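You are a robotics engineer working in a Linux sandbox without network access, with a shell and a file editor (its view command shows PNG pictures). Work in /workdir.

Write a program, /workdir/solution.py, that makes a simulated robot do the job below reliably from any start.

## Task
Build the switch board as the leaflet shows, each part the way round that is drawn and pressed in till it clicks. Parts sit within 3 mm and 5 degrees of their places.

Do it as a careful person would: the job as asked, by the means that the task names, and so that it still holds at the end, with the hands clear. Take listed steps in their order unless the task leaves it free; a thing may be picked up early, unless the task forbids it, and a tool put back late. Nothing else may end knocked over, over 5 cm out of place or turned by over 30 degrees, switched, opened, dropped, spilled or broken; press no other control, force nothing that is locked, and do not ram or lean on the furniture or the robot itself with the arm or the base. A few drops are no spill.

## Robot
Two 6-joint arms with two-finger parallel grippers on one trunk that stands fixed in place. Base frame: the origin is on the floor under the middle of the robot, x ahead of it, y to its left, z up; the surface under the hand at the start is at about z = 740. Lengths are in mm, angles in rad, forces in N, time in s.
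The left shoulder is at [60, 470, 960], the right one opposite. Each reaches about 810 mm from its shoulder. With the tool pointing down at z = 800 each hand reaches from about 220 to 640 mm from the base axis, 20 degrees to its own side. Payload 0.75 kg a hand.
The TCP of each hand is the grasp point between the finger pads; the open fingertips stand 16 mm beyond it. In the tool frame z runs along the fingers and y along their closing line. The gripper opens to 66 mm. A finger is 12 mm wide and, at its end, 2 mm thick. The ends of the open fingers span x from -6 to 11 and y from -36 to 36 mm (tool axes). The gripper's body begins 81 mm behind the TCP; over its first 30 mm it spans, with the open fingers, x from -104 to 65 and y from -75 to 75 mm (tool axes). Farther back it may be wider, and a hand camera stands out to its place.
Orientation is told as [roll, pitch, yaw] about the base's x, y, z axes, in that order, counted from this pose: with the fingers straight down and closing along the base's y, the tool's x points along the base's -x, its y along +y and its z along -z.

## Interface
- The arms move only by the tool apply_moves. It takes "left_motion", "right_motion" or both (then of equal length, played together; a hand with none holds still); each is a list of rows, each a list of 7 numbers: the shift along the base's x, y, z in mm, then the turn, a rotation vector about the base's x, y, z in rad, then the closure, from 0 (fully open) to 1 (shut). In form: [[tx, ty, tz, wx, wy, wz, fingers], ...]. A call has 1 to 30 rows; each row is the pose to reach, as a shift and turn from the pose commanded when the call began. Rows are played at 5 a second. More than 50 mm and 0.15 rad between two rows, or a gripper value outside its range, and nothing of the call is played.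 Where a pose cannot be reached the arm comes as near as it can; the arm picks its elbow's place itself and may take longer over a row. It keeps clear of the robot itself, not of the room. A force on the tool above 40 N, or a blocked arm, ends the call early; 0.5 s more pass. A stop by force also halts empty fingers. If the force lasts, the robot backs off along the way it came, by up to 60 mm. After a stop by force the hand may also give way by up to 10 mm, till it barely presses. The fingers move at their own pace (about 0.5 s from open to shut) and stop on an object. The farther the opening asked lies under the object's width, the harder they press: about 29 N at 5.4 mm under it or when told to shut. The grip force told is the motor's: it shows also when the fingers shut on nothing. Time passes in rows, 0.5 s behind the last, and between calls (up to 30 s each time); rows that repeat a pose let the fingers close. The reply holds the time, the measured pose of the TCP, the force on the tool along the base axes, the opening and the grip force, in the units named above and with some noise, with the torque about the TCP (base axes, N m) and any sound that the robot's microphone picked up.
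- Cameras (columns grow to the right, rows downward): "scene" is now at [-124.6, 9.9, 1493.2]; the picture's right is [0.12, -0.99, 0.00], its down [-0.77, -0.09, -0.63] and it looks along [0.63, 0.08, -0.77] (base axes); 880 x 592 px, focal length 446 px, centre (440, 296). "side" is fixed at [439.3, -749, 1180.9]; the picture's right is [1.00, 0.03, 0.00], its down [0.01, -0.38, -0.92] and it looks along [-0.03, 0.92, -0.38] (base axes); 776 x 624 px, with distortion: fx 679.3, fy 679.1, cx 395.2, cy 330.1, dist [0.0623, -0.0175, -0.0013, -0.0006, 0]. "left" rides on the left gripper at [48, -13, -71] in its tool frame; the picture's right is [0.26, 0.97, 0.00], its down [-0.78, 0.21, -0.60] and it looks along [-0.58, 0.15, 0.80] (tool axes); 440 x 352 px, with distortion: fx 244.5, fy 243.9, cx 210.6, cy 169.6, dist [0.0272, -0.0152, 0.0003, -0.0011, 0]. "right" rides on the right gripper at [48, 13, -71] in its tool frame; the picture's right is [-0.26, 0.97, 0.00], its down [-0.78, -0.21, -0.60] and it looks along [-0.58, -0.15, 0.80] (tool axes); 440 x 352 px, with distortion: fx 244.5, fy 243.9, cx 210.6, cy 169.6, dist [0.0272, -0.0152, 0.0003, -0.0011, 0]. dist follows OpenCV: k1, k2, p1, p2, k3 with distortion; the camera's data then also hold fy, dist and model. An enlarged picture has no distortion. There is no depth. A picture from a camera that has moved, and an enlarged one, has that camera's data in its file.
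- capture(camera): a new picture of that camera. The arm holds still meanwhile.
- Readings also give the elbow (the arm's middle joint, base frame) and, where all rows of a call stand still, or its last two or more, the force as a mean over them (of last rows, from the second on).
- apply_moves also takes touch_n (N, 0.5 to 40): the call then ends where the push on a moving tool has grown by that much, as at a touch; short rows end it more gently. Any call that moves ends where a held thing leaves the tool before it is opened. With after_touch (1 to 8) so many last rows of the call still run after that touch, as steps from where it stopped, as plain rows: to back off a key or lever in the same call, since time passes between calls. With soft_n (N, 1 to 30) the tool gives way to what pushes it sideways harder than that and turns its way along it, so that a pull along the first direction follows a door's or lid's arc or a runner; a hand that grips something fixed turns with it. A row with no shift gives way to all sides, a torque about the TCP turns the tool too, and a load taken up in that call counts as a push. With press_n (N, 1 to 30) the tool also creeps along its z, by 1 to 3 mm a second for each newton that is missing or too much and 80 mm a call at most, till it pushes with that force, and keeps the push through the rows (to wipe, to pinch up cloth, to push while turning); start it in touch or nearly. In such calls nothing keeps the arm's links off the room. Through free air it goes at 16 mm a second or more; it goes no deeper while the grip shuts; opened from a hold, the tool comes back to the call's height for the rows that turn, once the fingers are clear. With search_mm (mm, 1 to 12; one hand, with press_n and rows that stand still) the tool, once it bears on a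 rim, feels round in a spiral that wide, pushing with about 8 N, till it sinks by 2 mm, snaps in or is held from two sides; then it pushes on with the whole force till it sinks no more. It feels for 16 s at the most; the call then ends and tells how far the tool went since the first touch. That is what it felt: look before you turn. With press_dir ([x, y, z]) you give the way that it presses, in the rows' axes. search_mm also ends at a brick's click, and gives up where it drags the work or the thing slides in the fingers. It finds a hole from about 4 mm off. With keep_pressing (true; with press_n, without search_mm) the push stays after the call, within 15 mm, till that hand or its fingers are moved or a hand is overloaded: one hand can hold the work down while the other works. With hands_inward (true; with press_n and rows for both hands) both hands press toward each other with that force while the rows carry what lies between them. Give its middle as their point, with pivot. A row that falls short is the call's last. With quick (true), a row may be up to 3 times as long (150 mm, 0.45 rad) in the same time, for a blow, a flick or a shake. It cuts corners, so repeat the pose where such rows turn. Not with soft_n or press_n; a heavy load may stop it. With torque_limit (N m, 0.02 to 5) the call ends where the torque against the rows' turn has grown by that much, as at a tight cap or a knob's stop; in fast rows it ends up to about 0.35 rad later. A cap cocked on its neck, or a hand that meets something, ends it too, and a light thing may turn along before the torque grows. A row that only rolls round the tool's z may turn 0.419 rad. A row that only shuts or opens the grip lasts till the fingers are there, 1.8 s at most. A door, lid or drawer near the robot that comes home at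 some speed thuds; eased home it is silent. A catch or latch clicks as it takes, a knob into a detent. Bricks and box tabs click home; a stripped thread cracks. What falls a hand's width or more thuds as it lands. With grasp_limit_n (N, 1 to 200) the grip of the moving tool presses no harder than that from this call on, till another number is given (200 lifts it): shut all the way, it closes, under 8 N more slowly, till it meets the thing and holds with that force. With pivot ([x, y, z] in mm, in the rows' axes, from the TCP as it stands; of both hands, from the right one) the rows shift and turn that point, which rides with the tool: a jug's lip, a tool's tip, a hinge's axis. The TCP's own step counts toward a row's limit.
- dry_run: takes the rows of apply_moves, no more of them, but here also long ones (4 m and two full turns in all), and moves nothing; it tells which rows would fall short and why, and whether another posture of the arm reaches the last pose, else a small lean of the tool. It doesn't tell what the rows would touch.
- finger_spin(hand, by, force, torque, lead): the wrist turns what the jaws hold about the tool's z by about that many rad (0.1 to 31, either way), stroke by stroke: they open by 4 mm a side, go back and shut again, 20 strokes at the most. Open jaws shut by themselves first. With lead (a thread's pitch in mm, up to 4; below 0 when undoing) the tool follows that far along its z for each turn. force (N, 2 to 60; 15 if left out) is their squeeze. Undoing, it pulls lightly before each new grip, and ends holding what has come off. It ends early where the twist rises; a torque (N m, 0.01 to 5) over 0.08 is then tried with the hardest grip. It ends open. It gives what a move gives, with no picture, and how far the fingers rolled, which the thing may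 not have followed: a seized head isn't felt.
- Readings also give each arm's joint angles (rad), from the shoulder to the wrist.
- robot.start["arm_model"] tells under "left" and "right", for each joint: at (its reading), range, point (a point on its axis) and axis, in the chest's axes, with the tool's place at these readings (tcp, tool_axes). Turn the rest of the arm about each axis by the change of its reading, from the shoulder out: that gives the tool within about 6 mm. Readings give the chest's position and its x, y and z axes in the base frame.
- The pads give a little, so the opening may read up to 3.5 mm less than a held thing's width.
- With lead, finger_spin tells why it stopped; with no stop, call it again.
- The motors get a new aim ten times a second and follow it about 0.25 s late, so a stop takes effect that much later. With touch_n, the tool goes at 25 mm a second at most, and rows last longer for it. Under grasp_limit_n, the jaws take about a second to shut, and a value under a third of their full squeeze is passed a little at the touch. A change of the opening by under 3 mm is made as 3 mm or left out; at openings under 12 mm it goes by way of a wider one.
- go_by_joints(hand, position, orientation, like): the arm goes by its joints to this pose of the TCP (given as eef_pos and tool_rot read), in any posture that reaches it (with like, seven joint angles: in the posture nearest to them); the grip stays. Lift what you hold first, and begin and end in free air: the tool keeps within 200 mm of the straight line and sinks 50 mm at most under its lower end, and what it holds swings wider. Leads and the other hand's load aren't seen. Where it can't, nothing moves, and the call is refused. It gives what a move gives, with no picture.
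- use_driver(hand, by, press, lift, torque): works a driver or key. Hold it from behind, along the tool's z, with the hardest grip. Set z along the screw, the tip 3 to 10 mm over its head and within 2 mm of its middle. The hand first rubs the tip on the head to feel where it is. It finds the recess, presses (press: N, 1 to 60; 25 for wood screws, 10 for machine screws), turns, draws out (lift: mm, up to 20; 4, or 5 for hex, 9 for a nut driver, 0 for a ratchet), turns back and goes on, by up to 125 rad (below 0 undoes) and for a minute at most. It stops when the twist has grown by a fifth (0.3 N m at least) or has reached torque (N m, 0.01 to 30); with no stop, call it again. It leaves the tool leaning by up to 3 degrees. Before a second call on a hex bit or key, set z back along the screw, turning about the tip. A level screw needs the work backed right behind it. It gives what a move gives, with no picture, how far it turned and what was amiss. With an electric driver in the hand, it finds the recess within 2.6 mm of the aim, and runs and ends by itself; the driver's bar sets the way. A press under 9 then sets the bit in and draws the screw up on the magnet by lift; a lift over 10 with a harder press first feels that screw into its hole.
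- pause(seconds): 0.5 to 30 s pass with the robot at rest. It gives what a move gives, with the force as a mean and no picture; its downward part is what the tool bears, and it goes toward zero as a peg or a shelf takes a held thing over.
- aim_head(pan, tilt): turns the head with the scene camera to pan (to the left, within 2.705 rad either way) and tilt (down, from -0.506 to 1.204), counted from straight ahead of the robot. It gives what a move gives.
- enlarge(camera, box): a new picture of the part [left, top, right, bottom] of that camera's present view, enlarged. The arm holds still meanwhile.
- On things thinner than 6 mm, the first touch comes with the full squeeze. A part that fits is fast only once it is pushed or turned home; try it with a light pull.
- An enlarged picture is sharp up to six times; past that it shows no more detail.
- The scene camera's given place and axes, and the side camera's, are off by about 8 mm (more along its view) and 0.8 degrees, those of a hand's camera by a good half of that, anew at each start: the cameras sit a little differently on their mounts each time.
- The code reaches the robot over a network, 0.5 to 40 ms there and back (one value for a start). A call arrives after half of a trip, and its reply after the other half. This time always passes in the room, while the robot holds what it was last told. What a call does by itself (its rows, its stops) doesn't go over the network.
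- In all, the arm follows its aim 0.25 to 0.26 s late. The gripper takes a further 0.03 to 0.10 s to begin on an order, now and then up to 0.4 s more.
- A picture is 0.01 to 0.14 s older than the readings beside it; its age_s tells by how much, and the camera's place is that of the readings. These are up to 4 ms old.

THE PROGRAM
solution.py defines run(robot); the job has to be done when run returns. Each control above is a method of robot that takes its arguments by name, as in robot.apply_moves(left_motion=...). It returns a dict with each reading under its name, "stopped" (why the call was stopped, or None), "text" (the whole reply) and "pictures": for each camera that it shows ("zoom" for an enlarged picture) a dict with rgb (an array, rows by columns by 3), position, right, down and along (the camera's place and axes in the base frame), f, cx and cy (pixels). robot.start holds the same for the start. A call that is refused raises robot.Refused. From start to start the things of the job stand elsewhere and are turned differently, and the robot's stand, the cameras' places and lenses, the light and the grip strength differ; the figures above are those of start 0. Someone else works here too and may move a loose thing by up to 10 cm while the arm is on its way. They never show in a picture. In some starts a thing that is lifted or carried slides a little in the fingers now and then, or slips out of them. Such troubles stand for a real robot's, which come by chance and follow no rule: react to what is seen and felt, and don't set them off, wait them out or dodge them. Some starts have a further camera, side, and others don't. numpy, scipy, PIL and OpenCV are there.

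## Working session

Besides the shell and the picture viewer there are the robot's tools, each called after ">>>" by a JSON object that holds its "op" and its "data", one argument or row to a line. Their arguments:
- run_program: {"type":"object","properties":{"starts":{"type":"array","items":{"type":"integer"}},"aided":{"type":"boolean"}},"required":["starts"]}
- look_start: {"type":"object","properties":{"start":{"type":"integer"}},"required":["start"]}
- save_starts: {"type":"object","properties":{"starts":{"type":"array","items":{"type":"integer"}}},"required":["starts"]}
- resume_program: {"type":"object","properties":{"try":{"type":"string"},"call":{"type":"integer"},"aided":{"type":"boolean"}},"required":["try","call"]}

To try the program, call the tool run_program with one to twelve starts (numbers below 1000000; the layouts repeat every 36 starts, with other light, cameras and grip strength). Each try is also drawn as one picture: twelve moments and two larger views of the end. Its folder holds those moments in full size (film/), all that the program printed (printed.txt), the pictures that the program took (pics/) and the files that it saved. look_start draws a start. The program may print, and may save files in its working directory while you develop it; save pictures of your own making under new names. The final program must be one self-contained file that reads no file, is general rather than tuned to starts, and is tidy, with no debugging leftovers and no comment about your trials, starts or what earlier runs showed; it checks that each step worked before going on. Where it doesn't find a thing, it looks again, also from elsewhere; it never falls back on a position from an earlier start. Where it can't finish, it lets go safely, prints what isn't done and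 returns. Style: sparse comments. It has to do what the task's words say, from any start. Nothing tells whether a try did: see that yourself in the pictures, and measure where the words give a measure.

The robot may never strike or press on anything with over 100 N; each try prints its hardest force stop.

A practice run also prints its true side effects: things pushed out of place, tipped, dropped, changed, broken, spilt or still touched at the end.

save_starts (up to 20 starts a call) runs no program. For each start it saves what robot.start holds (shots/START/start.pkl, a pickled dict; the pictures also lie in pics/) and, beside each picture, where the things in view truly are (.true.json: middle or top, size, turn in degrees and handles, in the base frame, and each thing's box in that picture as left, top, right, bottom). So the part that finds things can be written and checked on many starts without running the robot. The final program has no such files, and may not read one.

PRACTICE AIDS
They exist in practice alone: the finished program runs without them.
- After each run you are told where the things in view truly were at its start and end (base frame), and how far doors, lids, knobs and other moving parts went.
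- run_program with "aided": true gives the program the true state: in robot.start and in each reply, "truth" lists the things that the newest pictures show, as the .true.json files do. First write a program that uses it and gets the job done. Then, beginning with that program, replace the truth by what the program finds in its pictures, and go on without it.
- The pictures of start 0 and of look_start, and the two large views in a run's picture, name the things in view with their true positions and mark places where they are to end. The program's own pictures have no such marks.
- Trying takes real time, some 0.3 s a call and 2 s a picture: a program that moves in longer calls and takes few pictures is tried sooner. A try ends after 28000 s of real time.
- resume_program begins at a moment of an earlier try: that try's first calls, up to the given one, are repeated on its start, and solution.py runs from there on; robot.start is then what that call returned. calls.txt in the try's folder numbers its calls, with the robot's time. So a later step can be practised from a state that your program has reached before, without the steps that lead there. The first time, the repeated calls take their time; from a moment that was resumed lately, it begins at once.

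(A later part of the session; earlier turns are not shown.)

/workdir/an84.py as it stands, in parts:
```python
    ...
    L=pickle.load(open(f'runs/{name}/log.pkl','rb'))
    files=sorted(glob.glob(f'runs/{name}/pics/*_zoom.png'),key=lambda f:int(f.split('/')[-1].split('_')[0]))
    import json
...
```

```bash
cd /workdir && cat src/job.py
```

```text
from plan import *


# ---------------------------------------------------------------- the job
# Doubts about a pose: spread along and about its axes, and how many mm to search.

ON_BENCH = ((4, 4, 0.8, 0.01, 0.01, 0.12), 8)
ON_BATTENS = ((3, 3, 3, 0.02, 0.02, 0.03), 9)
IN_PLACE = ((0.5, 0.5, 1.5, 0.012, 0.012, 0.006), 3)
ANYHOW = ((2.5, 2.5, 4, 0.08, 0.08, 0.06), 11)
FALLEN = ((6, 6, 2, 0.03, 0.03, 0.15), 11)
HELD_FAST = ((0.4, 0.25, 0.3, 0.003, 0.0025, 0.003), 2.5)
SLID = ((0.5, 0.25, 1.2, 0.005, 0.02, 0.005), 6)
ASKEW = ((0.6, 0.25, 0.6, 0.025, 0.01, 0.008), 6)
TWISTED = ((1.5, 0.5, 1.5, 0.06, 0.03, 0.06), 8)
SLID_FAR = ((4, 0.3, 4, 0.015, 0.12, 0.015), 12)
SEARCH_PATTERN = [(0, 0), (0, 0), (-1.4, 0), (1.4, 0), (-2.6, 0), (2.6, 0), (0, 1.3), (0, -1.3)]
LOOKOUTS = [(380, 420), (300, 200), (460, 180), (580, 220), (560, 420)]
MOST_TRIES, MOST_SECONDS = 24, 7000
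MISHAPS = (Setback, ValueError, IndexError, cv2.error)


class Job:
    def __init__(self, robot):
        self.robot, self.world = Listener(robot), World()
        self.arms = [Arm(self.robot, side) for side in SIDES]
        self.steps = [copy.copy(step) for step in STEPS]
        self.carry, self.upset = None, True

    def seat(self, step):
        return self.world.things[0].T @ step.place

    def others(self, thing=None):
        return solids_of(self.world.things, [thing])

    # ------------------------------------------------------------ getting about

    def travel(self, arm, goal, opening=None):
        points = [finger_points(arm.opening), finger_points(opening or 0), HAND_POINTS]
        thing = self.carry and self.carry.thing
        if thing:
            points.append(apply(self.carry.held, lattice(thing.shape.low - 3 * Z, thing.shape.high)))
        arm.parked = False
        arm.follow(route(arm, Terrain(self.world, thing), goal, np.vstack(points)), opening)

    def park(self, but=None):
        for arm in self.arms:
            if arm is not but and not arm.parked:
                aside = hand((280, -600 * SIDES[arm.side], 1030), 0, 0)
                self.travel(arm, aside) if self.world.things else arm.follow([arm.solve(aside)[0]])
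                arm.parked = True

    def in_sight(self, tool, shape, T):
        """Whether the walls of the box leave a part at some pose in sight of a hand's camera."""
        waist = lattice(*(corner * (1, 1, 0) + shape.middle for corner in (shape.low, shape.high)))
        eye, points = apply(tool, CAMERA), apply(T, waist)
        return (cast(solids_of(self.world.things[:1]), eye, unit(points - eye))[0] > norm(points - eye) - 8).all()

    def vantage(self, tool, shape, T, least):
        """The least height over a tool pose from which a part at some pose is in sight."""
        clear = (height for height in np.arange(least, 70, 4) if self.in_sight(raised(tool, height), shape, T))
        return next(clear, least)

    def approach(self, arm, tool, height, opening, thing):
        """Brings the open hand over a pose, and takes a picture of the thing that it is to handle."""
        self.park(arm)
        self.travel(arm, raised(tool, self.vantage(tool, thing.shape, thing.T, height)), opening)
        return self.locate(arm)

    def locate(self, arm):
        """Lets a hand take its bearings from the things whose places are known, and returns its picture."""
        carried = [self.carry.thing] if self.carry else []
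        large = [thing for thing in self.world.loose if thing.large and thing not in carried]
        unsure = [thing for thing in large if thing.handled or not thing.upright]
        hidden = solids_of(unsure) + [(thing.shape, arm.tool @ self.carry.held) for thing in carried]
        return arm.locate(solids_of(self.world.things, large + carried), solids_of(large, unsure), hidden)

    def calibrate(self, arm):
        inward, y = SIDES[arm.side], self.world.things[0].T[1, 3] / 2
        spots = (((380, y - 180 * inward, 900), 0, 0), ((420, y - 30 * inward, 880), inward, 0.4),
                 ((480, y - 150 * inward, 880), -2.4 * inward, -0.5))
        arm.unlearn()
        for spot in spots:
            self.park(arm)
            self.travel(arm, hand(*spot), 66)
            if arm.mount_score < 0.45:
                arm.calibrate_camera()
            if arm.mount_score > 0.3:
                self.locate(arm)
        arm.suspect = not arm.errors.any()

    # ------------------------------------------------------------ looking

    def survey(self):
        TAG[0] = 'survey'  # DEV
        self.park()
        self.robot.call('aim_head', pan=0, tilt=0.9)
        view, tiles = View(self.robot.call('capture', camera='scene')['pictures']['scene']), []
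        for spot in itertools.product((380, 630), (-540, -180, 180, 540), [BENCH_Z + 10]):
            half = 235 * view.f / apply(inv(view.T), spot)[2] * view.size / view.size[0]
            middle = np.clip(view.project(spot), half, view.size - half)
            tiles.append(self.robot.enlarge('scene', np.r_[middle - half, middle + half]))
            LOG.append(dict(pic=1, tag='tile'))  # DEV
        self.world.survey(tiles)
        note('world', self, correction=self.world.correction)  # DEV
        print('survey: missing', self.world.missing(), 'box', self.world.things[0].T[:2, 3].round())  # DEV

    def look_around(self, kind):
        """Looks down on the bench with the hands' cameras, from one place after another, till a missing part shows."""
        TAG[0] = 'around'  # DEV
        for arm, (x, y) in itertools.product(self.arms, LOOKOUTS):
            tool = hand((x, -y * SIDES[arm.side], 980), np.pi - 0.25 * SIDES[arm.side], -0.63)
            if np.isfinite(strain(arm, tool)) and not self.world.spare(kind):
                self.park(arm)
                self.travel(arm, tool, 66)
                size, corners = np.tile(arm.camera.size, 2), itertools.product((0, 0.43), repeat=2)
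                tiles = [self.robot.enlarge(arm.side, size * (u, v, u + 0.56, v + 0.56)) for u, v in corners]
                LOG.extend(dict(pic=1, tag='tile') for _ in tiles)  # DEV
                correction = arm.tool @ arm.mount @ inv(View(tiles[0]).told)
                self.world.search(tiles, correction, fingers(arm.tool, arm.opening))
                note('around', self, tool=arm.tool, mount=arm.mount)  # DEV
                print('around', arm.side, x, y, 'missing', self.world.missing())  # DEV

    def refit(self, view, thing, doubts, alternatives=()):
        """Corrects the pose of a thing from a hand's picture."""
        top, others = pose(0.8 * thing.shape.high[2] * Z), self.others(thing)
        fits = [refined(view, thing.shape, T, T @ top, doubts, others) for T in (thing.T, *alternatives)]
        T, score = max(fits, key=lambda fit: fit[1] + 0.08 * (fit is fits[0]))
        print(' fit', thing.kind, round(score, 2), deg(twist(inv(thing.T) @ T)))  # DEV
        note('refit', self, kind=thing.kind, prior=thing.T, T=T, score=score)  # DEV
        if score < (0.2 if not thing.upright else 0.5 if thing.large else 0.25):
            self.world.forget(thing)
            raise Setback(f'the {thing.kind} is not where it was')
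        thing.T = T

    def check_side_up(self, view, thing):
        """Tells whether a fallen part lies on the side that was thought, and corrects its pose."""
        shape, others = thing.shape, self.others(thing)
        score = refined(view, shape, thing.T, pose(thing.middle), [ANYHOW], others)[1]
        if score < 0.45:
            floor = apply(thing.T, shape.corners)[:, 2].min()
            ways = stances(shape, SIDES_UP, 12, floor=BENCH_Z if floor < BENCH_Z + 8 else floor)
            ways = [flat(*thing.middle[:2], 0) @ T for T in ways]
            fits = [refined(view, shape, T, pose(apply(T, shape.middle)), [FALLEN], others) for T in ways]
            T, best = max(fits, key=lambda fit: fit[1])
            print(' side up', round(score, 2), round(best, 2), deg(twist(T)))  # DEV
            if best > max(score + 0.12, 0.4):
                thing.T = T
                return False
        return True

    def check_way_round(self, view, thing):
        """Tells whether a part that has look-alike turns lies as was thought, and corrects its pose."""
        others, part = self.others(thing), [(thing.shape, np.eye(4))]
        fits = [Fit([view], part, thing.T @ turn, IN_PLACE[0], others) for turn in look_alikes(thing.kind)]
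        scores = [fit.score + telltale_score(view, thing.kind, fit.T, others) for fit in fits]
        print(' way round', np.round(scores, 2).tolist())  # DEV
        if max(scores) > scores[0] + 0.05:
            thing.T = fits[np.argmax(scores)].T
            return False
        return True

    def fit_held(self, enough):
        """Corrects the pose of the carried part in the hand, searching widely unless the fit is good enough."""
        carry, arm, shape = self.carry, self.carry.arm, self.carry.thing.shape
        if arm.opening < carry.grip.width - 6:
            raise Setback(f'the {carry.thing.kind} has left the fingers')
        if not self.in_sight(arm.tool, shape, arm.tool @ carry.held):
            return
        view = arm.look([(shape, arm.tool @ carry.held)], 9)
        tips, known = arm.tool @ pose(TIP), arm.tool @ carry.gripped
        others = self.others(carry.thing) + fingers(arm.tool, arm.opening)
        plumb = tips @ pose(turn=np.arctan2(-tips[2, 0], -tips[2, 2]) * Y)
        pivot, doubts = (plumb, (HELD_FAST, SLID)) if carry.grip.square else (tips, (ASKEW, TWISTED))
        T, score = refined(view, shape, known, pivot, doubts, others)
        if score < enough:
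            turned = [tips @ pose(turn=pitch * Y) for pitch in (-0.5, -0.33, -0.16, 0, 0.16, 0.33, 0.5)]
            fits = [refined(view, shape, pivot @ inv(tips) @ known, pivot, [SLID_FAR], others) for pivot in turned]
            T, score = max(fits + [(T, score)], key=lambda fit: fit[1] + 0.15 * (fit[0] is T))
        print('  held', round(score, 2), deg(twist(inv(tips) @ T @ inv(known) @ tips)), 'open', arm.opening)  # DEV
        note('held', self, kind=carry.thing.kind, prior=known, T=T, score=score)  # DEV
        if score < min(enough, 0.2):
            raise Setback(f'the {carry.thing.kind} does not show in the hand')
        carry.held = inv(arm.tool) @ T
        if norm(gap(T, known) * np.repeat([1, 30], 3)) > 2:
            carry.gripped = carry.held

    def fit_board(self, seat):
        """The seat as the carrying hand's camera shows it."""
        carry = self.carry
        view = carry.arm.look()
        held = [(carry.thing.shape, carry.arm.tool @ carry.held)]
        board = placed(inv(seat), solids_of(self.world.fitted))
        fit = search(view, board, seat, np.repeat([1.0, 0.005], 3), 8, held, 2)
        print('  board', round(fit.score, 2), fit.count, deg(twist(inv(seat) @ fit.T)))  # DEV
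        note('board', self, prior=seat, T=fit.T, score=fit.score, held=held[0][1], kind=carry.thing.kind)  # DEV
        return fit.T

    # ------------------------------------------------------------ handling

    def confirm(self, carry):
        """Takes a close look at the part to be taken up, and tells whether the plan still holds."""
        TAG[0] = 'pick'  # DEV
        arm, thing, grip = carry.arm, carry.thing, carry.grip
        before, turn = thing.middle, inv(thing.T) @ carry.start
        view = self.approach(arm, carry.start @ grip.tool, HOVER, grip.opening, thing)
        if not (thing.upright or thing.large or self.check_side_up(view, thing)):
            return False
        self.refit(view, thing, [ON_BATTENS if thing.large else ON_BENCH if thing.upright else ANYHOW])
        keyed = thing.kind in TELLTALES and not thing.large
        if keyed and not self.check_way_round(arm.look(solids_of([thing])), thing):
            return False
        carry.start = thing.T @ turn
        return norm(thing.middle - before) < 5

    def pick(self, carry):
        arm, thing, grip = carry.arm, carry.thing, carry.grip
        tips = apply(carry.start @ grip.tool, TIP)
        arm.move(raised(arm.within_reach(carry.start @ grip.tool, tips), 10), 7)
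        arm.sink(TIP, tips, tips[2] - 1)
        print(' at grip', deg(gap(carry.start @ grip.tool, arm.tool, TIP)))  # DEV
        if norm(apply(arm.tool, TIP) - tips) > 4:
            raise Setback(f'the fingers did not get round the {thing.kind}')
        arm.grip(0, grasp_limit_n=grip.squeeze)
        print(' opening', arm.opening, 'of', round(grip.width, 1))  # DEV
        if abs(arm.opening + 1 - grip.width) > 3.5:
            arm.grip(max(grip.opening, arm.opening + 6))
            raise Setback(f'the fingers missed the {thing.kind}')
        offset = twist(pose(-TIP) @ inv(arm.tool) @ carry.start @ grip.tool @ pose(TIP)) * (1, 0, 1, 1, 1, 0)
        carry.held = carry.gripped = pose(TIP + offset[:3], offset[3:]) @ pose(-TIP) @ inv(grip.tool)
        self.carry = carry
        arm.lift(25)

    def bring(self, place, height, enough=0.55):
        """Takes the carried part over a place and measures it there."""
        self.travel(self.carry.arm, self.holding_at(place, height))
        self.locate(self.carry.arm)
        self.fit_held(enough)

    def holding_at(self, place, height=0):
        """The tool pose that holds the carried part over a place, leaning as the whole way down needs it."""
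        carry, point = self.carry, place[:3, 3]
        lowest = carry.arm.within_reach(place @ inv(carry.held), point, 0 if carry.thing.large else EASE)
        return carry.arm.within_reach(raised(lowest, height), point + height * Z)

    def lowest_hold(self, place):
        """The height over a place down to which the hand has room."""
        carry, tool = self.carry, self.holding_at(place)
        tips = np.vstack([finger_points(opening) for opening in (carry.grip.width, carry.grip.width + 6)])
        return max(1 - carry.terrain.clearance(apply(tool, tips), 0),
                   4 - carry.terrain.clearance(apply(tool, HAND_POINTS), 4))

    def let_go(self):
        carry, arm, self.carry = self.carry, self.carry.arm, None
        carry.thing.T, carry.thing.handled = arm.tool @ carry.held, True
        for opening in (carry.grip.opening, carry.grip.width + 6, carry.grip.width + 3.5):
            if carry.terrain.clearance(apply(arm.tool, finger_points(opening)), 0) > 0:
                break
        print('  let go', round(opening - carry.grip.width, 1))  # DEV
        arm.grip(opening)
        arm.lift(HOVER)

    def set_down(self, place, seen=True):
        TAG[0] = 'set'  # DEV
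        carry, arm = self.carry, self.carry.arm
        self.bring(place, HOVER, 0.55 * seen)
        if self.lowest_hold(place) > 3:
            carry.held = inv(carry.grip.tool)
        touch = 0 if seen else 12
        arm.move(self.holding_at(place, touch + 8), 7, free=False)
        arm.sink(carry.held[:3, 3], place[:3, 3] - 1.5 * Z, place[2, 3] + touch)
        print(' set down', deg(gap(place, arm.tool @ carry.held)))  # DEV
        self.let_go()
        carry.thing.T = flat(*(carry.thing.T - place)[:2, 3], 0) @ place

    def feel_in(self, goal, rim):
        """Lowers the carried part into an opening, with light pushes where it sticks, and tells whether it arrived."""
        arm, point = self.carry.arm, self.carry.held[:3, 3]
        try:
            arrived = arm.sink(point, goal, rim)
            for force in (2.5, 4.5, 0):
                if not arrived:
                    before = arm.tool
                    arm.push(before, force)
                    print('  push', force, (apply(arm.tool, point) - goal).round(1))  # DEV
                    arrived = gap(before, arm.tool)[2] > 1.2 and arm.sink(point, goal, np.inf)
            return arrived
        except Setback:
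            print('STOP in feel')  # DEV
            arm.grip(0)
            return False

    def insert(self, step):
        TAG[0] = 'insert'  # DEV
        carry, arm = self.carry, self.carry.arm
        seat, step.presses, depth = carry.goal, (), max(1.5, step.entry - 10)
        vantage = self.vantage(self.holding_at(raised(seat, depth)), carry.thing.shape, seat, step.entry + 12 - depth)
        self.bring(raised(seat, depth), vantage + 14)
        for tap, (along, across) in enumerate(SEARCH_PATTERN):
            low = depth + max(self.lowest_hold(raised(carry.goal, depth)), 0)
            if low > max(step.entry - 2.5, step.release + 1.5):
                raise Setback(f'the {step.kind} has shifted too far in the fingers')
            arm.move(self.holding_at(raised(seat, depth), vantage), 5)
            seat = self.fit_board(carry.goal)
            if depth + vantage > step.entry + 18:
                arm.move(self.holding_at(raised(seat, depth), step.entry + 12 - depth), 5)
            sideways = unit(arm.tool[:3, 1] * (1, 1, 0))
            meant = inv(seat) @ self.holding_at(raised(seat, depth)) @ carry.held
            goal = seat[:3, 3] + along * np.cross(sideways, Z) + across * sideways + low * Z
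            arrived = self.feel_in(goal, seat[2, 3] + step.entry)
            self.fit_held(0 if arrived else 0.4)
            there = inv(seat) @ arm.tool @ carry.held
            highest = there[2, 3] + np.abs(there - meant)[2, :2] @ np.minimum(carry.thing.shape.high[:2], 22)
            print('  there', (along, across), deg(twist(there)), 'low', round(low, 1), arrived)  # DEV
            leeway = np.interp(step.entry - highest, (0.5, 1.5, 3, 13), (1.3 + 0.3 * tap, 3, 3, 8))
            if norm(there[:2, 3]) < leeway and highest < max(step.entry - 1.5, low + 1.5 + 0.3 * tap * arrived):
                self.let_go()
                carry.thing.T = raised(carry.goal, 2)
                return
            arm.lift(depth + vantage + 10 - there[2, 3], 5)
        raise Setback(f'the {step.kind} does not go in')

    def press(self, step, thing):
        """Pushes a part that stands in its place with the fingertips, harder and harder, till it clicks."""
        TAG[0] = 'press'  # DEV
        seat, clicks = self.seat(step), self.robot.clicks
        arm, tool, opening = plan_press(self.arms, Terrain(self.world, thing), step, seat)
        print(' press', arm.side, 'tilt', round(np.degrees(np.arccos(-tool[2, 2]))), 'spare', round(float(arm.solve(seat @ tool)[1])))  # DEV
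        view = self.approach(arm, seat @ tool, step.entry + 14, max(opening, 50), thing)
        self.refit(view, thing, (IN_PLACE, ANYHOW), [raised(seat, 2), raised(seat, step.entry)] if thing.large else [])
        if not self.stands_in(thing, step):
            return False
        step.presses += (tool,)
        there = inv(seat) @ thing.T
        jammed = there[2, 3] > 4.5 and not thing.large
        high_side = np.clip(-there[:2, 2] / 0.08, -1, 1) * 0.55 * thing.shape.high[:2] * (jammed and not opening)
        goal = seat @ flat(*high_side, 0) @ tool
        tips = apply(goal, TIP)
        arm.grip(opening)
        arm.move(raised(goal, max(there[2, 3], 2) + 8), 6, free=False)
        arm.sink(TIP, tips - Z, tips[2] + 1)
        try:
            if thing.large:
                arm.slide_in(goal, seat[:3, :2] @ -unit(there[:2, 3] + 60 * there[:2, 2]))
            for force in (4, 8, 12, 15, 18, 21, 24, 27, 30):
                height = gap(arm.tool, goal, TIP)[2]
                if self.robot.clicks > clicks or norm(gap(goal, arm.tool, TIP)[:2]) > 5:
                    break
                if force > 12 and (height > 4.5 or high_side.any()):
                    break
                arm.push(goal, force)
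                print('  push', force, deg(gap(arm.tool, goal, TIP)), arm.force)  # DEV
            arm.push(goal, 0)
        except Setback as stop:
            print('STOP', end=' ')  # DEV
            print(stop)
        if height > 4.5:
            thing.T = raised(thing.T, height - there[2, 3])
        else:
            thing.T = seat @ flat(0, 0, 2, yaw_of(there))
        arm.lift(25)
        return self.robot.clicks > clicks

    # ------------------------------------------------------------ the steps

    def stands_in(self, thing, step):
        """Whether a part is far enough in the place of a step to be pressed home."""
        there = inv(self.seat(step)) @ thing.T
        top = apply(there, 0.6 * thing.shape.high[2] * Z)
        turned = wrap(yaw_of(there), 2 * np.pi / len(symmetries(step.kind)))
        return (thing.kind == step.kind and norm(top[:2]) < 3.5 and tilt_of(there) < 0.25 and abs(turned) < 0.2
                and there[2, 3] < (step.entry - 1.5 if len(step.presses) < 3 else 4.5))

    def is_down(self, thing, step):
        """Whether a part has been pressed and lies at the level of its seat."""
        return bool(step.presses) and self.stands_in(thing, step) and (thing.T - self.seat(step))[2, 3] < 3

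    def choose(self, step):
        def carry_of(thing, regrip):
            return Transfer(self.arms, Terrain(self.world, thing), thing, self.seat(step), step, regrip)

        self.look_around(step.kind)
        spare = self.world.spare(step.kind)
        if not spare:
            self.world.mirages.clear()
            raise Setback(f'no {step.kind} is in sight')
        for thing in sorted(spare, key=lambda thing: (thing.upright, carry_of(thing, False).cost)):
            carry = carry_of(thing, True)
            if np.isfinite(carry.cost):
                print('CARRY', step.kind, describe(carry), 't', CLOCK[0])  # DEV
                if not thing.upright: print(' lies', deg(twist(thing.T)))  # DEV
                return carry
            print(' no way', deg(twist(thing.T)), carry.in_reach)  # DEV
            if not carry.in_reach:
                self.world.forget(thing)
        raise Setback(f'no grip takes the {step.kind} to its place')

    def advance(self, step):
        """Does the next thing that a step needs."""
        thing = next((thing for thing in self.world.loose if self.stands_in(thing, step)), None)
        if not thing:
            carry = self.choose(step)
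            if self.confirm(carry):
                try:
                    self.pick(carry)
                    self.insert(step) if carry.final else self.set_down(carry.goal)
                except Setback:
                    step.failed_grips += (carry.grip.tool,)
                    raise
        elif self.press(step, thing) or (self.is_down(thing, step) and self.clicked_before(step)):
            step.presses, step.has_clicked = (), True
            self.count_in(step, thing)
        elif step.presses and len(step.presses) % 3 == 0:
            raise Setback(f'the {step.kind} does not click')

    def clicked_before(self, step):
        """Whether a click that was heard earlier, be it along with another part's pop, belongs to a step's part."""
        return step.has_clicked or self.unclicked() < 0 or (self.robot.fresh_click and len(step.presses) > 1)

    def count_in(self, step, thing):
        step.thing, thing.T, self.robot.fresh_click = thing, self.seat(step), False
        self.world.fitted.append(thing)

    def unclicked(self):
        return sum(step.thing is not None for step in self.steps) - self.robot.clicks

    def press_again(self, step):
        thing, step.thing = step.thing, None
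        self.world.fitted.remove(thing)
        try:
            self.press(step, thing)
        except Setback as setback:
            print(setback)
        if thing not in self.world.things or not self.stands_in(thing, step):
            raise Setback(f'the {step.kind} has come out')
        self.count_in(step, thing)

    def mend(self, near):
        """Presses on the fitted parts round a step's place till those that popped out have clicked in again."""
        fitted, box = [step for step in self.steps if step.thing], self.world.things[0]
        if any(norm((thing.middle - box.middle)[:2]) < 115 and not thing.upright for thing in self.world.loose):
            return
        for step in sorted(fitted[2:] or fitted, key=lambda step: step.thing.distance(apply(self.seat(near), 10 * Z))):
            if self.unclicked() > 0 and len(step.presses) < 2:
                print('MEND', step.kind)  # DEV
                self.press_again(step)
        if self.unclicked() <= 0:
            for step in fitted:
                step.presses = ()

    def free_hand(self):
        for seen in (True, False, False):
            carry = self.carry
            if carry and carry.arm.opening > 5:
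                try:
                    carry.arm.lift(20)
                    carry.goal = carry.refuge()
                    self.set_down(carry.goal, seen)
                except Setback as setback:
                    print(setback)
                    carry.held = carry.gripped = inv(carry.grip.tool)
        if self.carry:
            self.let_go()

    def recover(self):
        """Gets the hand free and looks over the bench again."""
        self.free_hand()
        self.survey()
        for arm in self.arms:
            if arm.suspect:
                self.calibrate(arm)
        self.upset = False

    def next_step(self):
        waiting = [step for step in self.steps if not step.thing] or self.steps[-1:] * self.unclicked()
        due = [step for step in waiting if step.stage == waiting[0].stage and step.tries < MOST_TRIES]
        return min(due, key=lambda step: step.tries // 8, default=None)

    def build(self):
        while (step := self.next_step()) and self.robot.time < MOST_SECONDS:
            if not step.tries: print('STEP', step.kind, step.place[:2, 3]); step.began = CLOCK[0]  # DEV
            if CLOCK[0] > DEV_TIME: return  # DEV
            dump()  # DEV
            step.tries += 1
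            try:
                if self.upset:
                    self.recover()
                self.mend(step)
                if not step.thing:
                    self.advance(step)
                    self.mend(step)
            except MISHAPS as setback:
                if not isinstance(setback, Setback): import traceback; print(traceback.format_exc())  # DEV
                print('SETBACK', end=' ')  # DEV
                print(setback)
                self.upset = True
                step.setbacks += 1
                for arm in self.arms * (step.setbacks % 3 == 0):
                    arm.suspect = True

    def leave(self):
        for _ in range(3):
            try:
                self.free_hand()
                self.park()
            except MISHAPS as setback:
                print(setback)

    def report(self):
        left = [step.kind for step in self.steps if not step.thing]
        if left:
            print('Not done, still to be fitted:', ', '.join(left))
        elif self.unclicked() > 0:
            print('Not done: all parts are in their places, but one was heard to pop out and not to click in again.')
        else:
            print('All parts have clicked in.')


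DEV_TIME = 3600  # DEV
def deg(g): return np.r_[g[:3], np.degrees(g[3:])].round(1)  # DEV
def note(what, job, **k): LOG.append(dict(note=what, things=[(t.kind, t.T, t in job.world.fitted) for t in job.world.things if not (job.carry and job.carry.thing is t)], **k))  # DEV
def describe(t): return f"{t.arm.side} cost {t.cost:.2f} w {t.grip.width:.0f} tilt {np.degrees(np.arccos(-t.grip.tool[2,2]))*np.sign(-t.grip.tool[2,0]+1e-9):.0f} tip {t.grip.swing} {apply(t.grip.tool,TIP).round()} spare {t.arm.solve(t.start@t.grip.tool)[1]:.0f},{t.arm.solve(t.goal@t.grip.tool)[1]:.0f} {'FINAL' if t.final else 'stage '+str(t.goal[:2,3].round())}"  # DEV


def run(robot):
    np.set_printoptions(precision=1, suppress=True, linewidth=200)  # DEV
    job = Job(robot)
    try:
        job.build()
    except Exception:  # DEV
        import traceback; print(traceback.format_exc())  # DEV
    finally:
        job.leave()
    dump()  # DEV
    print(' ' * 3200)  # DEV
    import resource; u = resource.getrusage(0); print('MB', u.ru_maxrss >> 10, 'cpu', round(u.ru_utime), 't', CLOCK[0])  # DEV
    print('not done:', [step.kind for step in job.steps if not step.thing], job.unclicked())  # DEV
    job.report()
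```

```bash
cd /workdir && export OMP_NUM_THREADS=1 && sed -n '1,3p' runs/041_start154/calls.txt && ls runs/041_start154/pics/*.png | xargs -n1 basename | sort -n | tr '\n' ' ' | sed 's/_zoom.png//g' && awk '$2>880 && $2<1130' runs/041_start154/calls.txt | cut -c1-120 | head -170 | tr '\n' ';'
```

```text
1 5.0 s apply_moves
2 7.9 s apply_moves
3 9.0 s aim_head
000_left.png 000_right.png 000_scene.png 000_side.png 005_scene.png 006 007 008 009 010 011 012 013 016 017 019 022 027 028 030 033 036 049 050 066 078 079 082 093 099 124 137 138 141 142 162_scene.png 163 164 165 166 167 168 169 170 173 182 183 185 199 207 231 240 241 260 270 271 273 286 291 314 315 326 327 339 340 350 351 353 370 373 383 386 402 405 422 427 445 446 457 458 470 471 481 482 484 500 505 524 525 536 537 539 556 561 583 593 594 596 605 611 630 641 642 644 659 662 671 674 690 693 710 714 730 732 741 742 745 757 761 762 771_scene.png 772 773 774 775 776 777 778 779 781 784_scene.png 785 786 787 788 789 790 791 792 794 797_scene.png 798 799 800 801 802 803 804 805 807 809 811 814 816 818 820 823_scene.png 824 825 826 827 828 829 830 831 833 836_scene.png 837 838 839 840 841 842 843 844 846 856 857 859 875 879 898 907 908 910 924 928 948 958 959 961 973 978 997 1006 1007 1018 1029 1030 1032 1046 1051 1070 1071 1072 1073 1076 1077 1078 1079 1081 1082 1083 1084 1086 1089_scene.png 1090 1091 1092 1093 1094 1095 1096 1097 1099 1101 1103 1106 1108 1110 1113 1128 1132_scene.png 1133 1134 1135 1136 1137 1138 1139 1140 1142 1145 1156_scene.png 1157 1158 1159 1160 1161 1162 1163 1164 1166 1169_scene.png 1170 1171 1172 1173 1174 1175 1176 1177 1179 1181 1183 1186 1188 1190 1194 1197_scene.png 1198 1199 1200 1201 1202 1203 1204 1205 1207 1210_scene.png 1211 1212 1213 1214 1215 1216 1217 1218 1220 1223_scene.png 1224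 1225 1226 1227 1228 1229 1230 1231 1233 1235 1237 1240 1242 1244 1248 1251_scene.png 1252 1253 1254 1255 1256 1257 1258 1259 1261 1264_scene.png 1265 1266 1267 1268 1269 1270 1271 1272 1274 1277_scene.png 1278 1279 1280 1281 1282 1283 1284 1285 1287 1289 1291 1294 1296 1298 1302 1305_scene.png 1306 1307 1308 1309 1310 1311 1312 1313 1315 1318_scene.png 1319 1320 1321 1322 1323 1324 1325 1326 1328 582 885.9 s apply_moves;583 891.4 s apply_moves;584 891.5 s enlarge;585 893.7 s apply_moves;586 894.6 s apply_moves;587 895.5 s apply_moves;588 896.5 s apply_moves;589 897.4 s apply_moves;590 898.3 s apply_moves;591 899.4 s apply_moves;592 901.1 s apply_moves;593 907.5 s apply_moves;594 907.5 s enlarge;595 907.8 s enlarge;596 909.9 s apply_moves;597 909.9 s enlarge;598 911.1 s apply_moves;599 912.0 s apply_moves;600 913.0 s apply_moves;601 913.9 s apply_moves;602 914.8 s apply_moves;603 915.7 s apply_moves;604 916.6 s apply_moves;605 917.5 s apply_moves;606 918.7 s apply_moves;607 919.6 s apply_moves;608 920.5 s apply_moves;609 922.0 s apply_moves;610 922.9 s apply_moves;611 923.8 s apply_moves;612 923.8 s enlarge;613 926.0 s apply_moves;614 927.4 s apply_moves;615 927.4 s enlarge;616 928.6 s apply_moves;617 929.5 s apply_moves;618 930.5 s apply_moves;619 931.4 s apply_moves;620 932.3 s apply_moves;621 933.4 s apply_moves;622 934.5 s apply_moves;623 936.1 s apply_moves;624 936.1 s enlarge;625 938.1 s apply_moves;626 939.7 s apply_moves;627 939.7 s enlarge;628 940.9 s apply_moves;629 941.9 s apply_moves;630 942.8 s apply_moves;631 943.7 s apply_moves;632 944.6 s apply_moves;633 945.5 s apply_moves;634 946.5 s apply_moves;635 947.4 s apply_moves;636 948.5 s apply_moves;637 949.4 s apply_moves;638 950.3 s apply_moves;639 951.3 s apply_moves;640 952.4 s apply_moves;641 953.9 s apply_moves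;642 953.9 s enlarge;643 956.2 s apply_moves;644 957.5 s apply_moves;645 957.5 s enlarge;646 958.7 s apply_moves;647 959.7 s apply_moves;648 960.6 s apply_moves;649 961.5 s apply_moves;650 962.4 s apply_moves;651 963.4 s apply_moves;652 964.3 s apply_moves;653 965.2 s apply_moves;654 966.1 s apply_moves;655 967.0 s apply_moves;656 968.0 s apply_moves;657 969.5 s apply_moves;658 970.4 s apply_moves;659 971.4 s apply_moves;660 972.9 s apply_moves;661 974.4 s apply_moves;662 974.4 s enlarge;663 975.8 s apply_moves;664 977.7 s apply_moves;665 982.0 s apply_moves;666 982.0 s enlarge;667 984.1 s apply_moves;668 985.8 s apply_moves;669 986.7 s apply_moves;670 987.6 s apply_moves;671 988.5 s apply_moves;672 989.5 s apply_moves;673 990.4 s apply_moves;674 991.9 s apply_moves;675 993.4 s apply_moves;676 995.0 s apply_moves;677 996.7 s apply_moves;678 998.8 s apply_moves;679 1005.6 s apply_moves;680 1012.3 s apply_moves;681 1012.3 s enlarge;682 1025.3 s apply_moves;683 1025.3 s enlarge;684 1027.3 s apply_moves;685 1028.2 s apply_moves;686 1029.1 s apply_moves;687 1030.0 s apply_moves;688 1031.2 s apply_moves;689 1032.9 s apply_moves;690 1039.6 s apply_moves;691 1042.7 s apply_moves;692 1042.7 s enlarge;693 1043.1 s enlarge;694 1045.0 s apply_moves;695 1045.0 s enlarge;696 1046.1 s apply_moves;697 1047.0 s apply_moves;698 1047.9 s apply_moves;699 1048.8 s apply_moves;700 1050.4 s apply_moves;701 1051.3 s apply_moves;702 1052.2 s apply_moves;703 1053.3 s apply_moves;704 1054.2 s apply_moves;705 1055.2 s apply_moves;706 1056.3 s apply_moves;707 1056.3 s enlarge;708 1058.6 s apply_moves;709 1060.2 s apply_moves;710 1066.4 s apply_moves;711 1066.5 s enlarge;712 1066.6 s enlarge;713 1068.4 s apply_moves;714 1069.3 s apply_moves;715 1070.2 s apply_moves;716 1071.1 s apply_moves;717 1072.2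 s apply_moves;718 1074.2 s apply_moves;719 1079.3 s apply_moves;720 1080.3 s aim_head;721 1080.3 s capture;722 1080.4 s enlarge;723 1080.4 s enlarge;724 1080.4 s enlarge;725 1080.5 s enlarge;726 1080.5 s enlarge;727 1080.5 s enlarge;728 1080.5 s enlarge;729 1080.6 s enlarge;730 1088.6 s apply_moves;731 1088.6 s enlarge;732 1094.8 s apply_moves;733 1095.9 s aim_head;734 1095.9 s capture;735 1095.9 s enlarge;736 1095.9 s enlarge;737 1096.0 s enlarge;738 1096.0 s enlarge;739 1096.0 s enlarge;740 1096.1 s enlarge;741 1096.1 s enlarge;742 1096.1 s enlarge;743 1104.4 s apply_moves;744 1104.4 s enlarge;745 1110.7 s apply_moves;746 1111.7 s aim_head;747 1111.7 s capture;748 1111.7 s enlarge;749 1111.8 s enlarge;750 1111.8 s enlarge;751 1111.8 s enlarge;
```

```bash
cd /workdir && cat > an90.py <<'E'
import sys,cv2,numpy as np,glob
run=sys.argv[1]; out=sys.argv[2]; ims=[]
for k in sys.argv[3:]:
    f=glob.glob(f'runs/{run}/pics/{int(k):03d}_*.png')[0]
    im=cv2.resize(cv2.imread(f),(400,320)); cv2.putText(im,k,(4,18),0,.6,(0,255,255),2); ims.append(im)
while len(ims)%4: ims.append(ims[0]*0)
cv2.imwrite(out,np.vstack([np.hstack(ims[i:i+4]) for i in range(0,len(ims),4)]))
E
python3 an90.py 041_start154 tmp/m1.png 730 732 741 742 745 757 761 762 781 794 833 846
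python3 an90.py 041_start154 tmp/m2.png 1070 1071 1072 1073 1076 1077 1078 1079 1081 1082 1083 1084 1086 1128 1142 1145 1166 1194 1207 1220
```

```text
(no output)
```

View /workdir/tmp/m1.png

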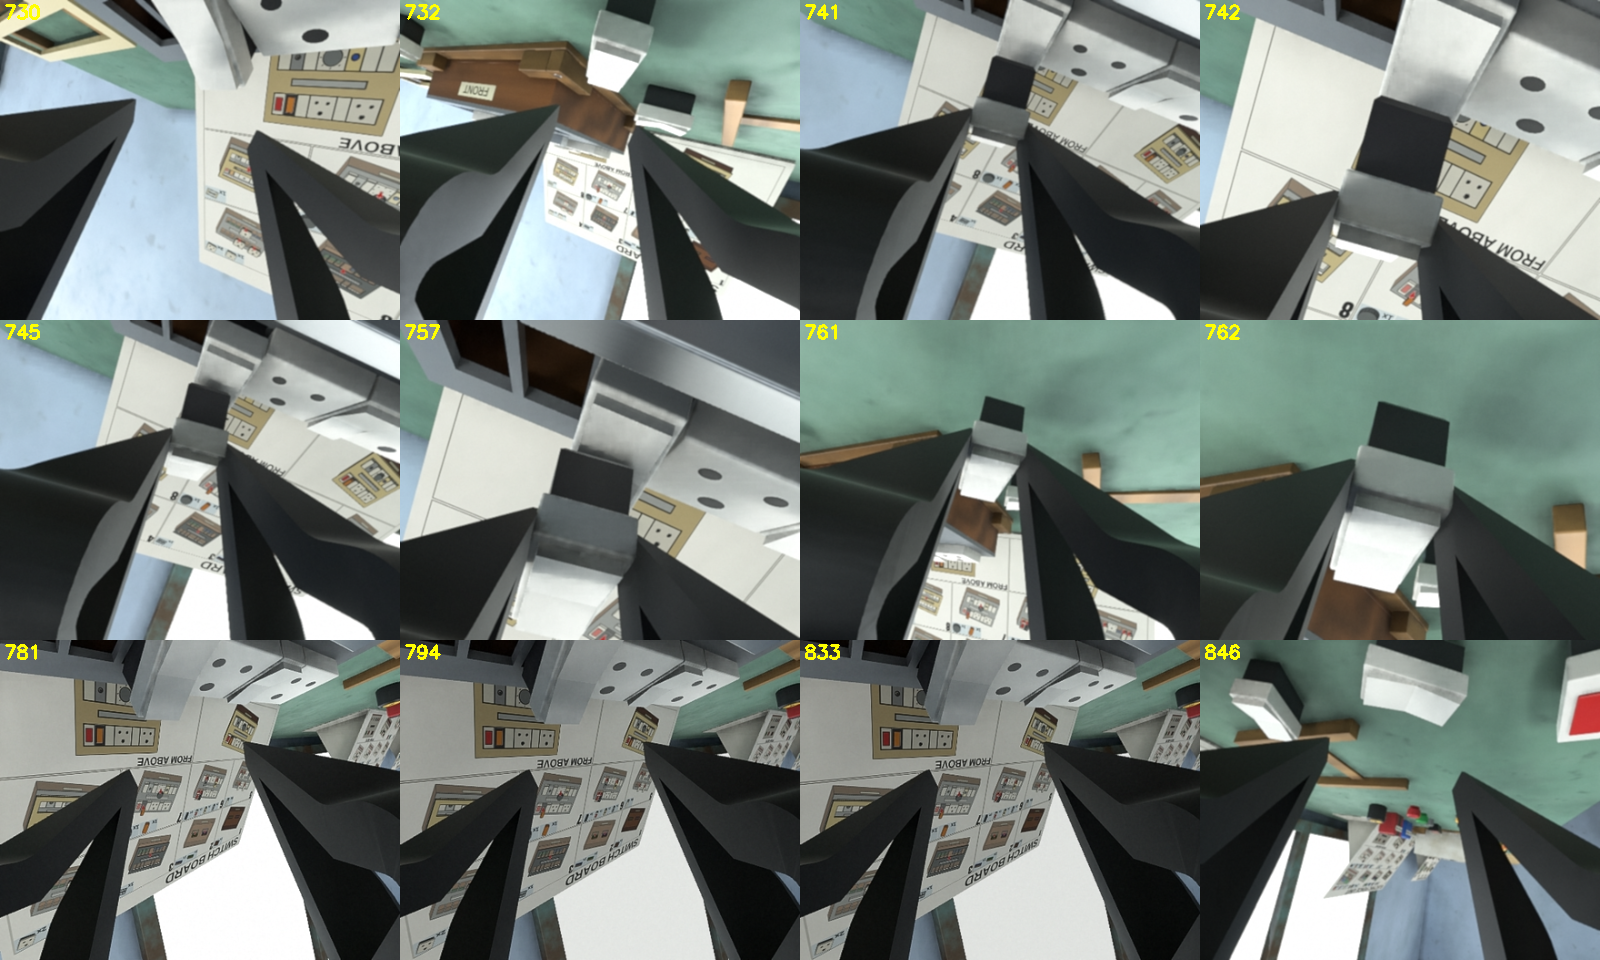

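View /workdir/tmp/m2.png

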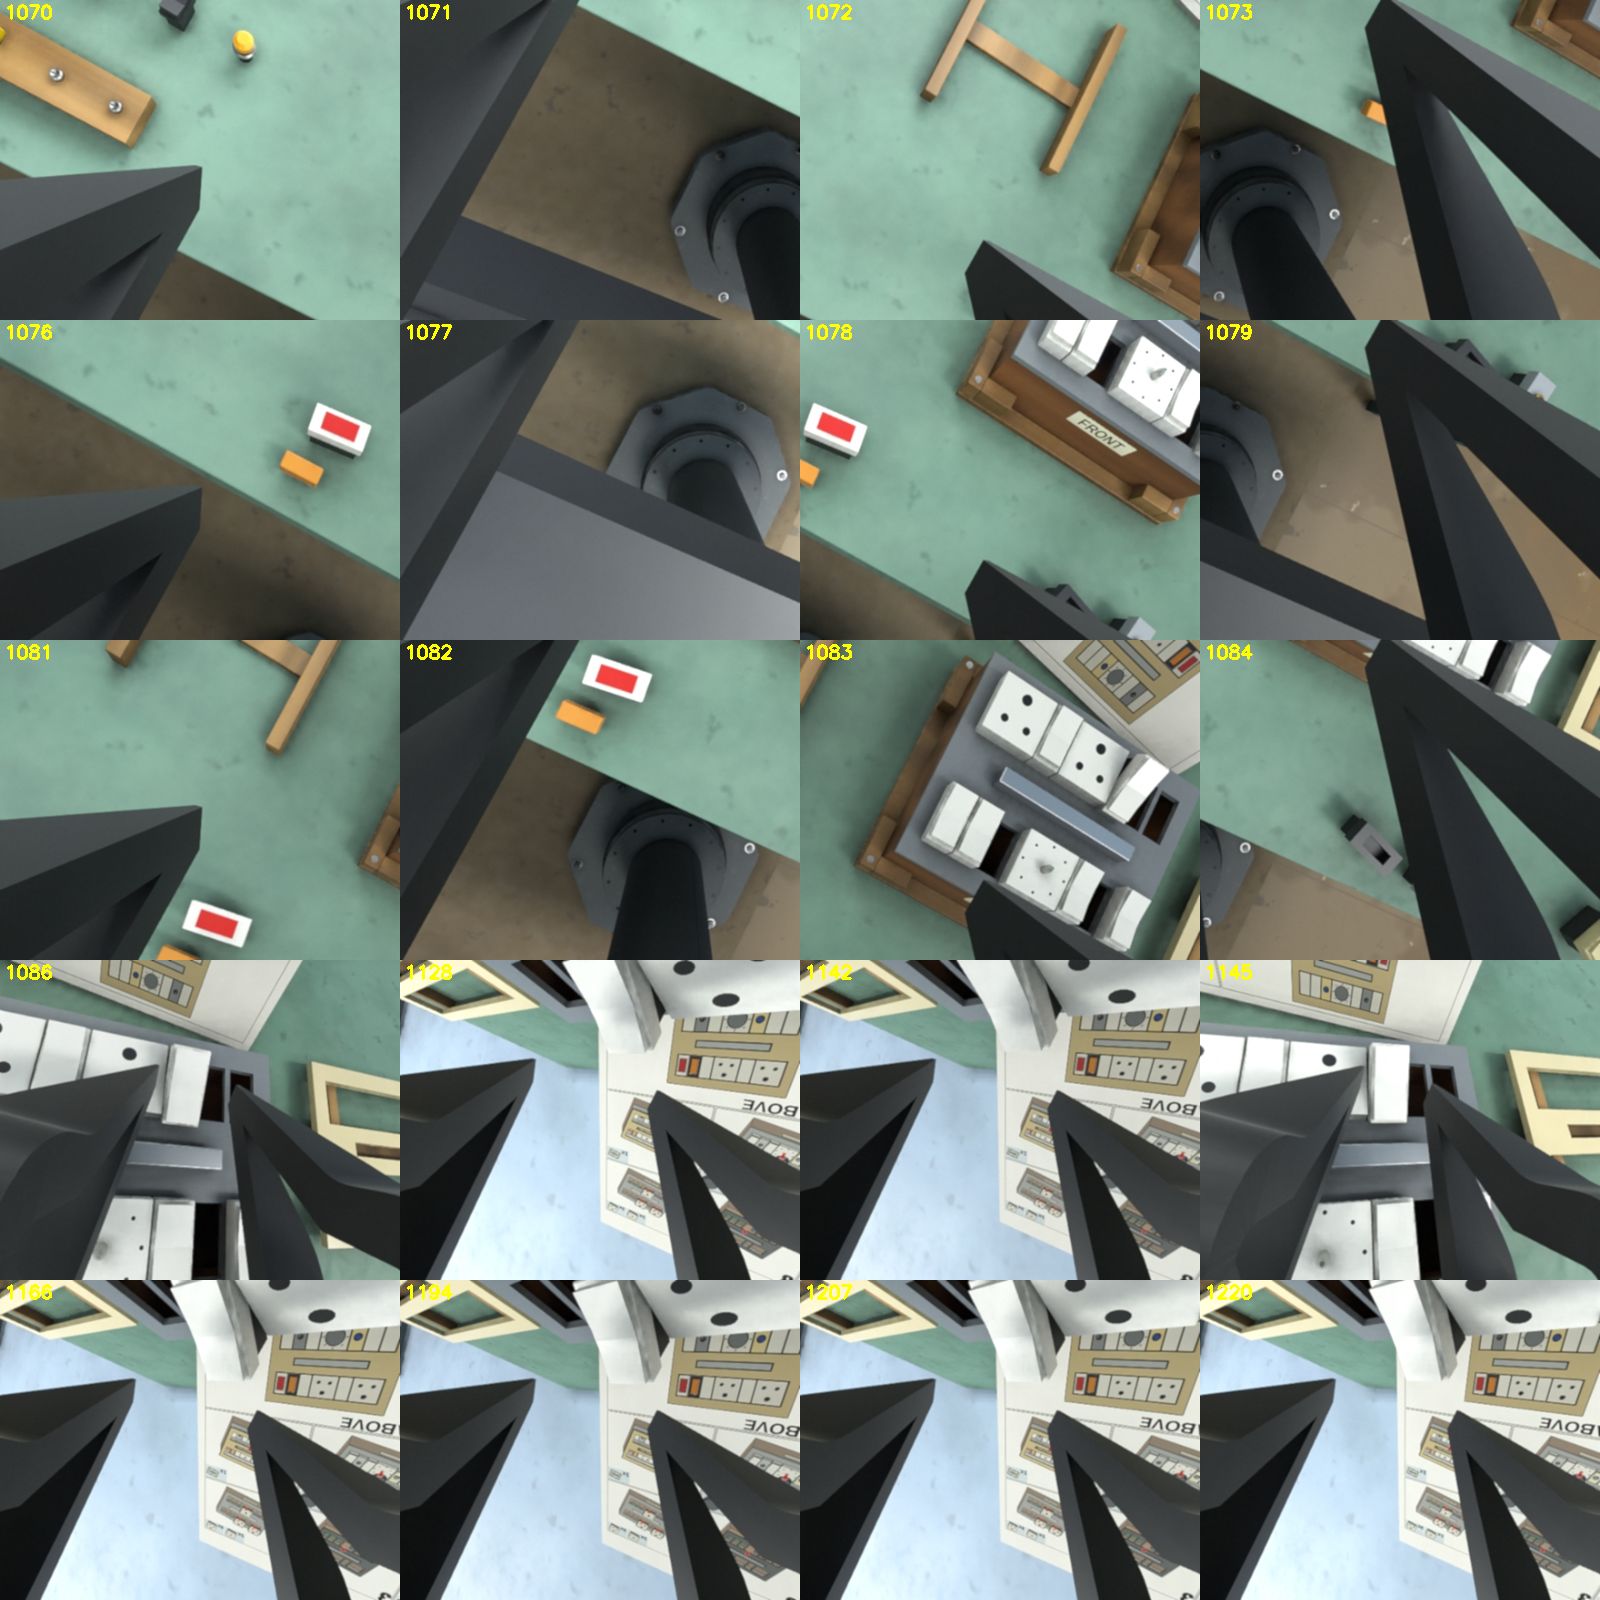

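```bash
cd /workdir && ls runs/041_start160/film && python3 - <<'E'
import cv2,glob
for f in sorted(glob.glob('runs/041_start160/film/*'))[-4:]:
    im=cv2.imread(f); print(f, None if im is None else im.shape)
E
for s in 151 152 153 155 156 157 158 159 160 161 162; do echo "== $s"; cat runs/041_start$s/printed.txt; echo; done
```

```text
00_0s.png
01_81s.png
02_127s.png
03_205s.png
04_318s.png
05_443s.png
06_687s.png
07_894s.png
08_1102s.png
09_1370s.png
10_1599s.png
11_1914s.png
runs/041_start160/film/08_1102s.png (400, 640, 3)
runs/041_start160/film/09_1370s.png (400, 640, 3)
runs/041_start160/film/10_1599s.png (400, 640, 3)
runs/041_start160/film/11_1914s.png (400, 640, 3)
== 151
the neutral link is not where it was
All parts have clicked in.

== 152
stopped in row 4 (right hand): the held thing left the tool; the commanded pose is now the measured one
All parts have clicked in.

== 153
All parts have clicked in.

== 155
the knob is not where it was
All parts have clicked in.

== 156
the regulator is not where it was
All parts have clicked in.

== 157
the neutral link has shifted too far in the fingers
stopped in row 5 (left hand): the held thing left the tool; the commanded pose is now the measured one
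the earth link has left the fingers
the fingers did not get round the earth link
the fuse carrier does not go in
All parts have clicked in.

== 158
the earth link has shifted too far in the fingers
the fuse carrier does not go in
All parts have clicked in.

== 159
the bell push is not where it was
All parts have clicked in.

== 160
no hand can press the regulator
All parts have clicked in.

== 161
the switch is not where it was
All parts have clicked in.

== 162
All parts have clicked in.
```

```bash
cd /workdir && python3 - <<'E'
import cv2,glob,numpy as np,os
ends=[];lasts=[]
for s in (151,152,153,155,156,157,158,159,160,161,162):
    im=cv2.imread(sorted(glob.glob(f'runs/041_start{s}/film/*'))[-1])
    c=cv2.resize(im[110:260,170:470],(600,300),interpolation=cv2.INTER_CUBIC); cv2.putText(c,str(s),(4,20),0,.7,(0,255,255),2); ends.append(c)
    fs=sorted(glob.glob(f'runs/041_start{s}/pics/*.png'),key=lambda f:int(os.path.basename(f).split('_')[0]))
    c=cv2.resize(cv2.imread(fs[-1]),(440,352)); cv2.putText(c,str(s),(4,20),0,.7,(0,255,255),2); lasts.append(c)
ends.append(ends[0]*0); lasts.append(lasts[0]*0)
cv2.imwrite('tmp/ends041.png',np.vstack([np.hstack(ends[i:i+3]) for i in range(0,12,3)]))
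cv2.imwrite('tmp/lasts041.png',np.vstack([np.hstack(lasts[i:i+4]) for i in range(0,12,4)]))
E
```

```text
(no output)
```

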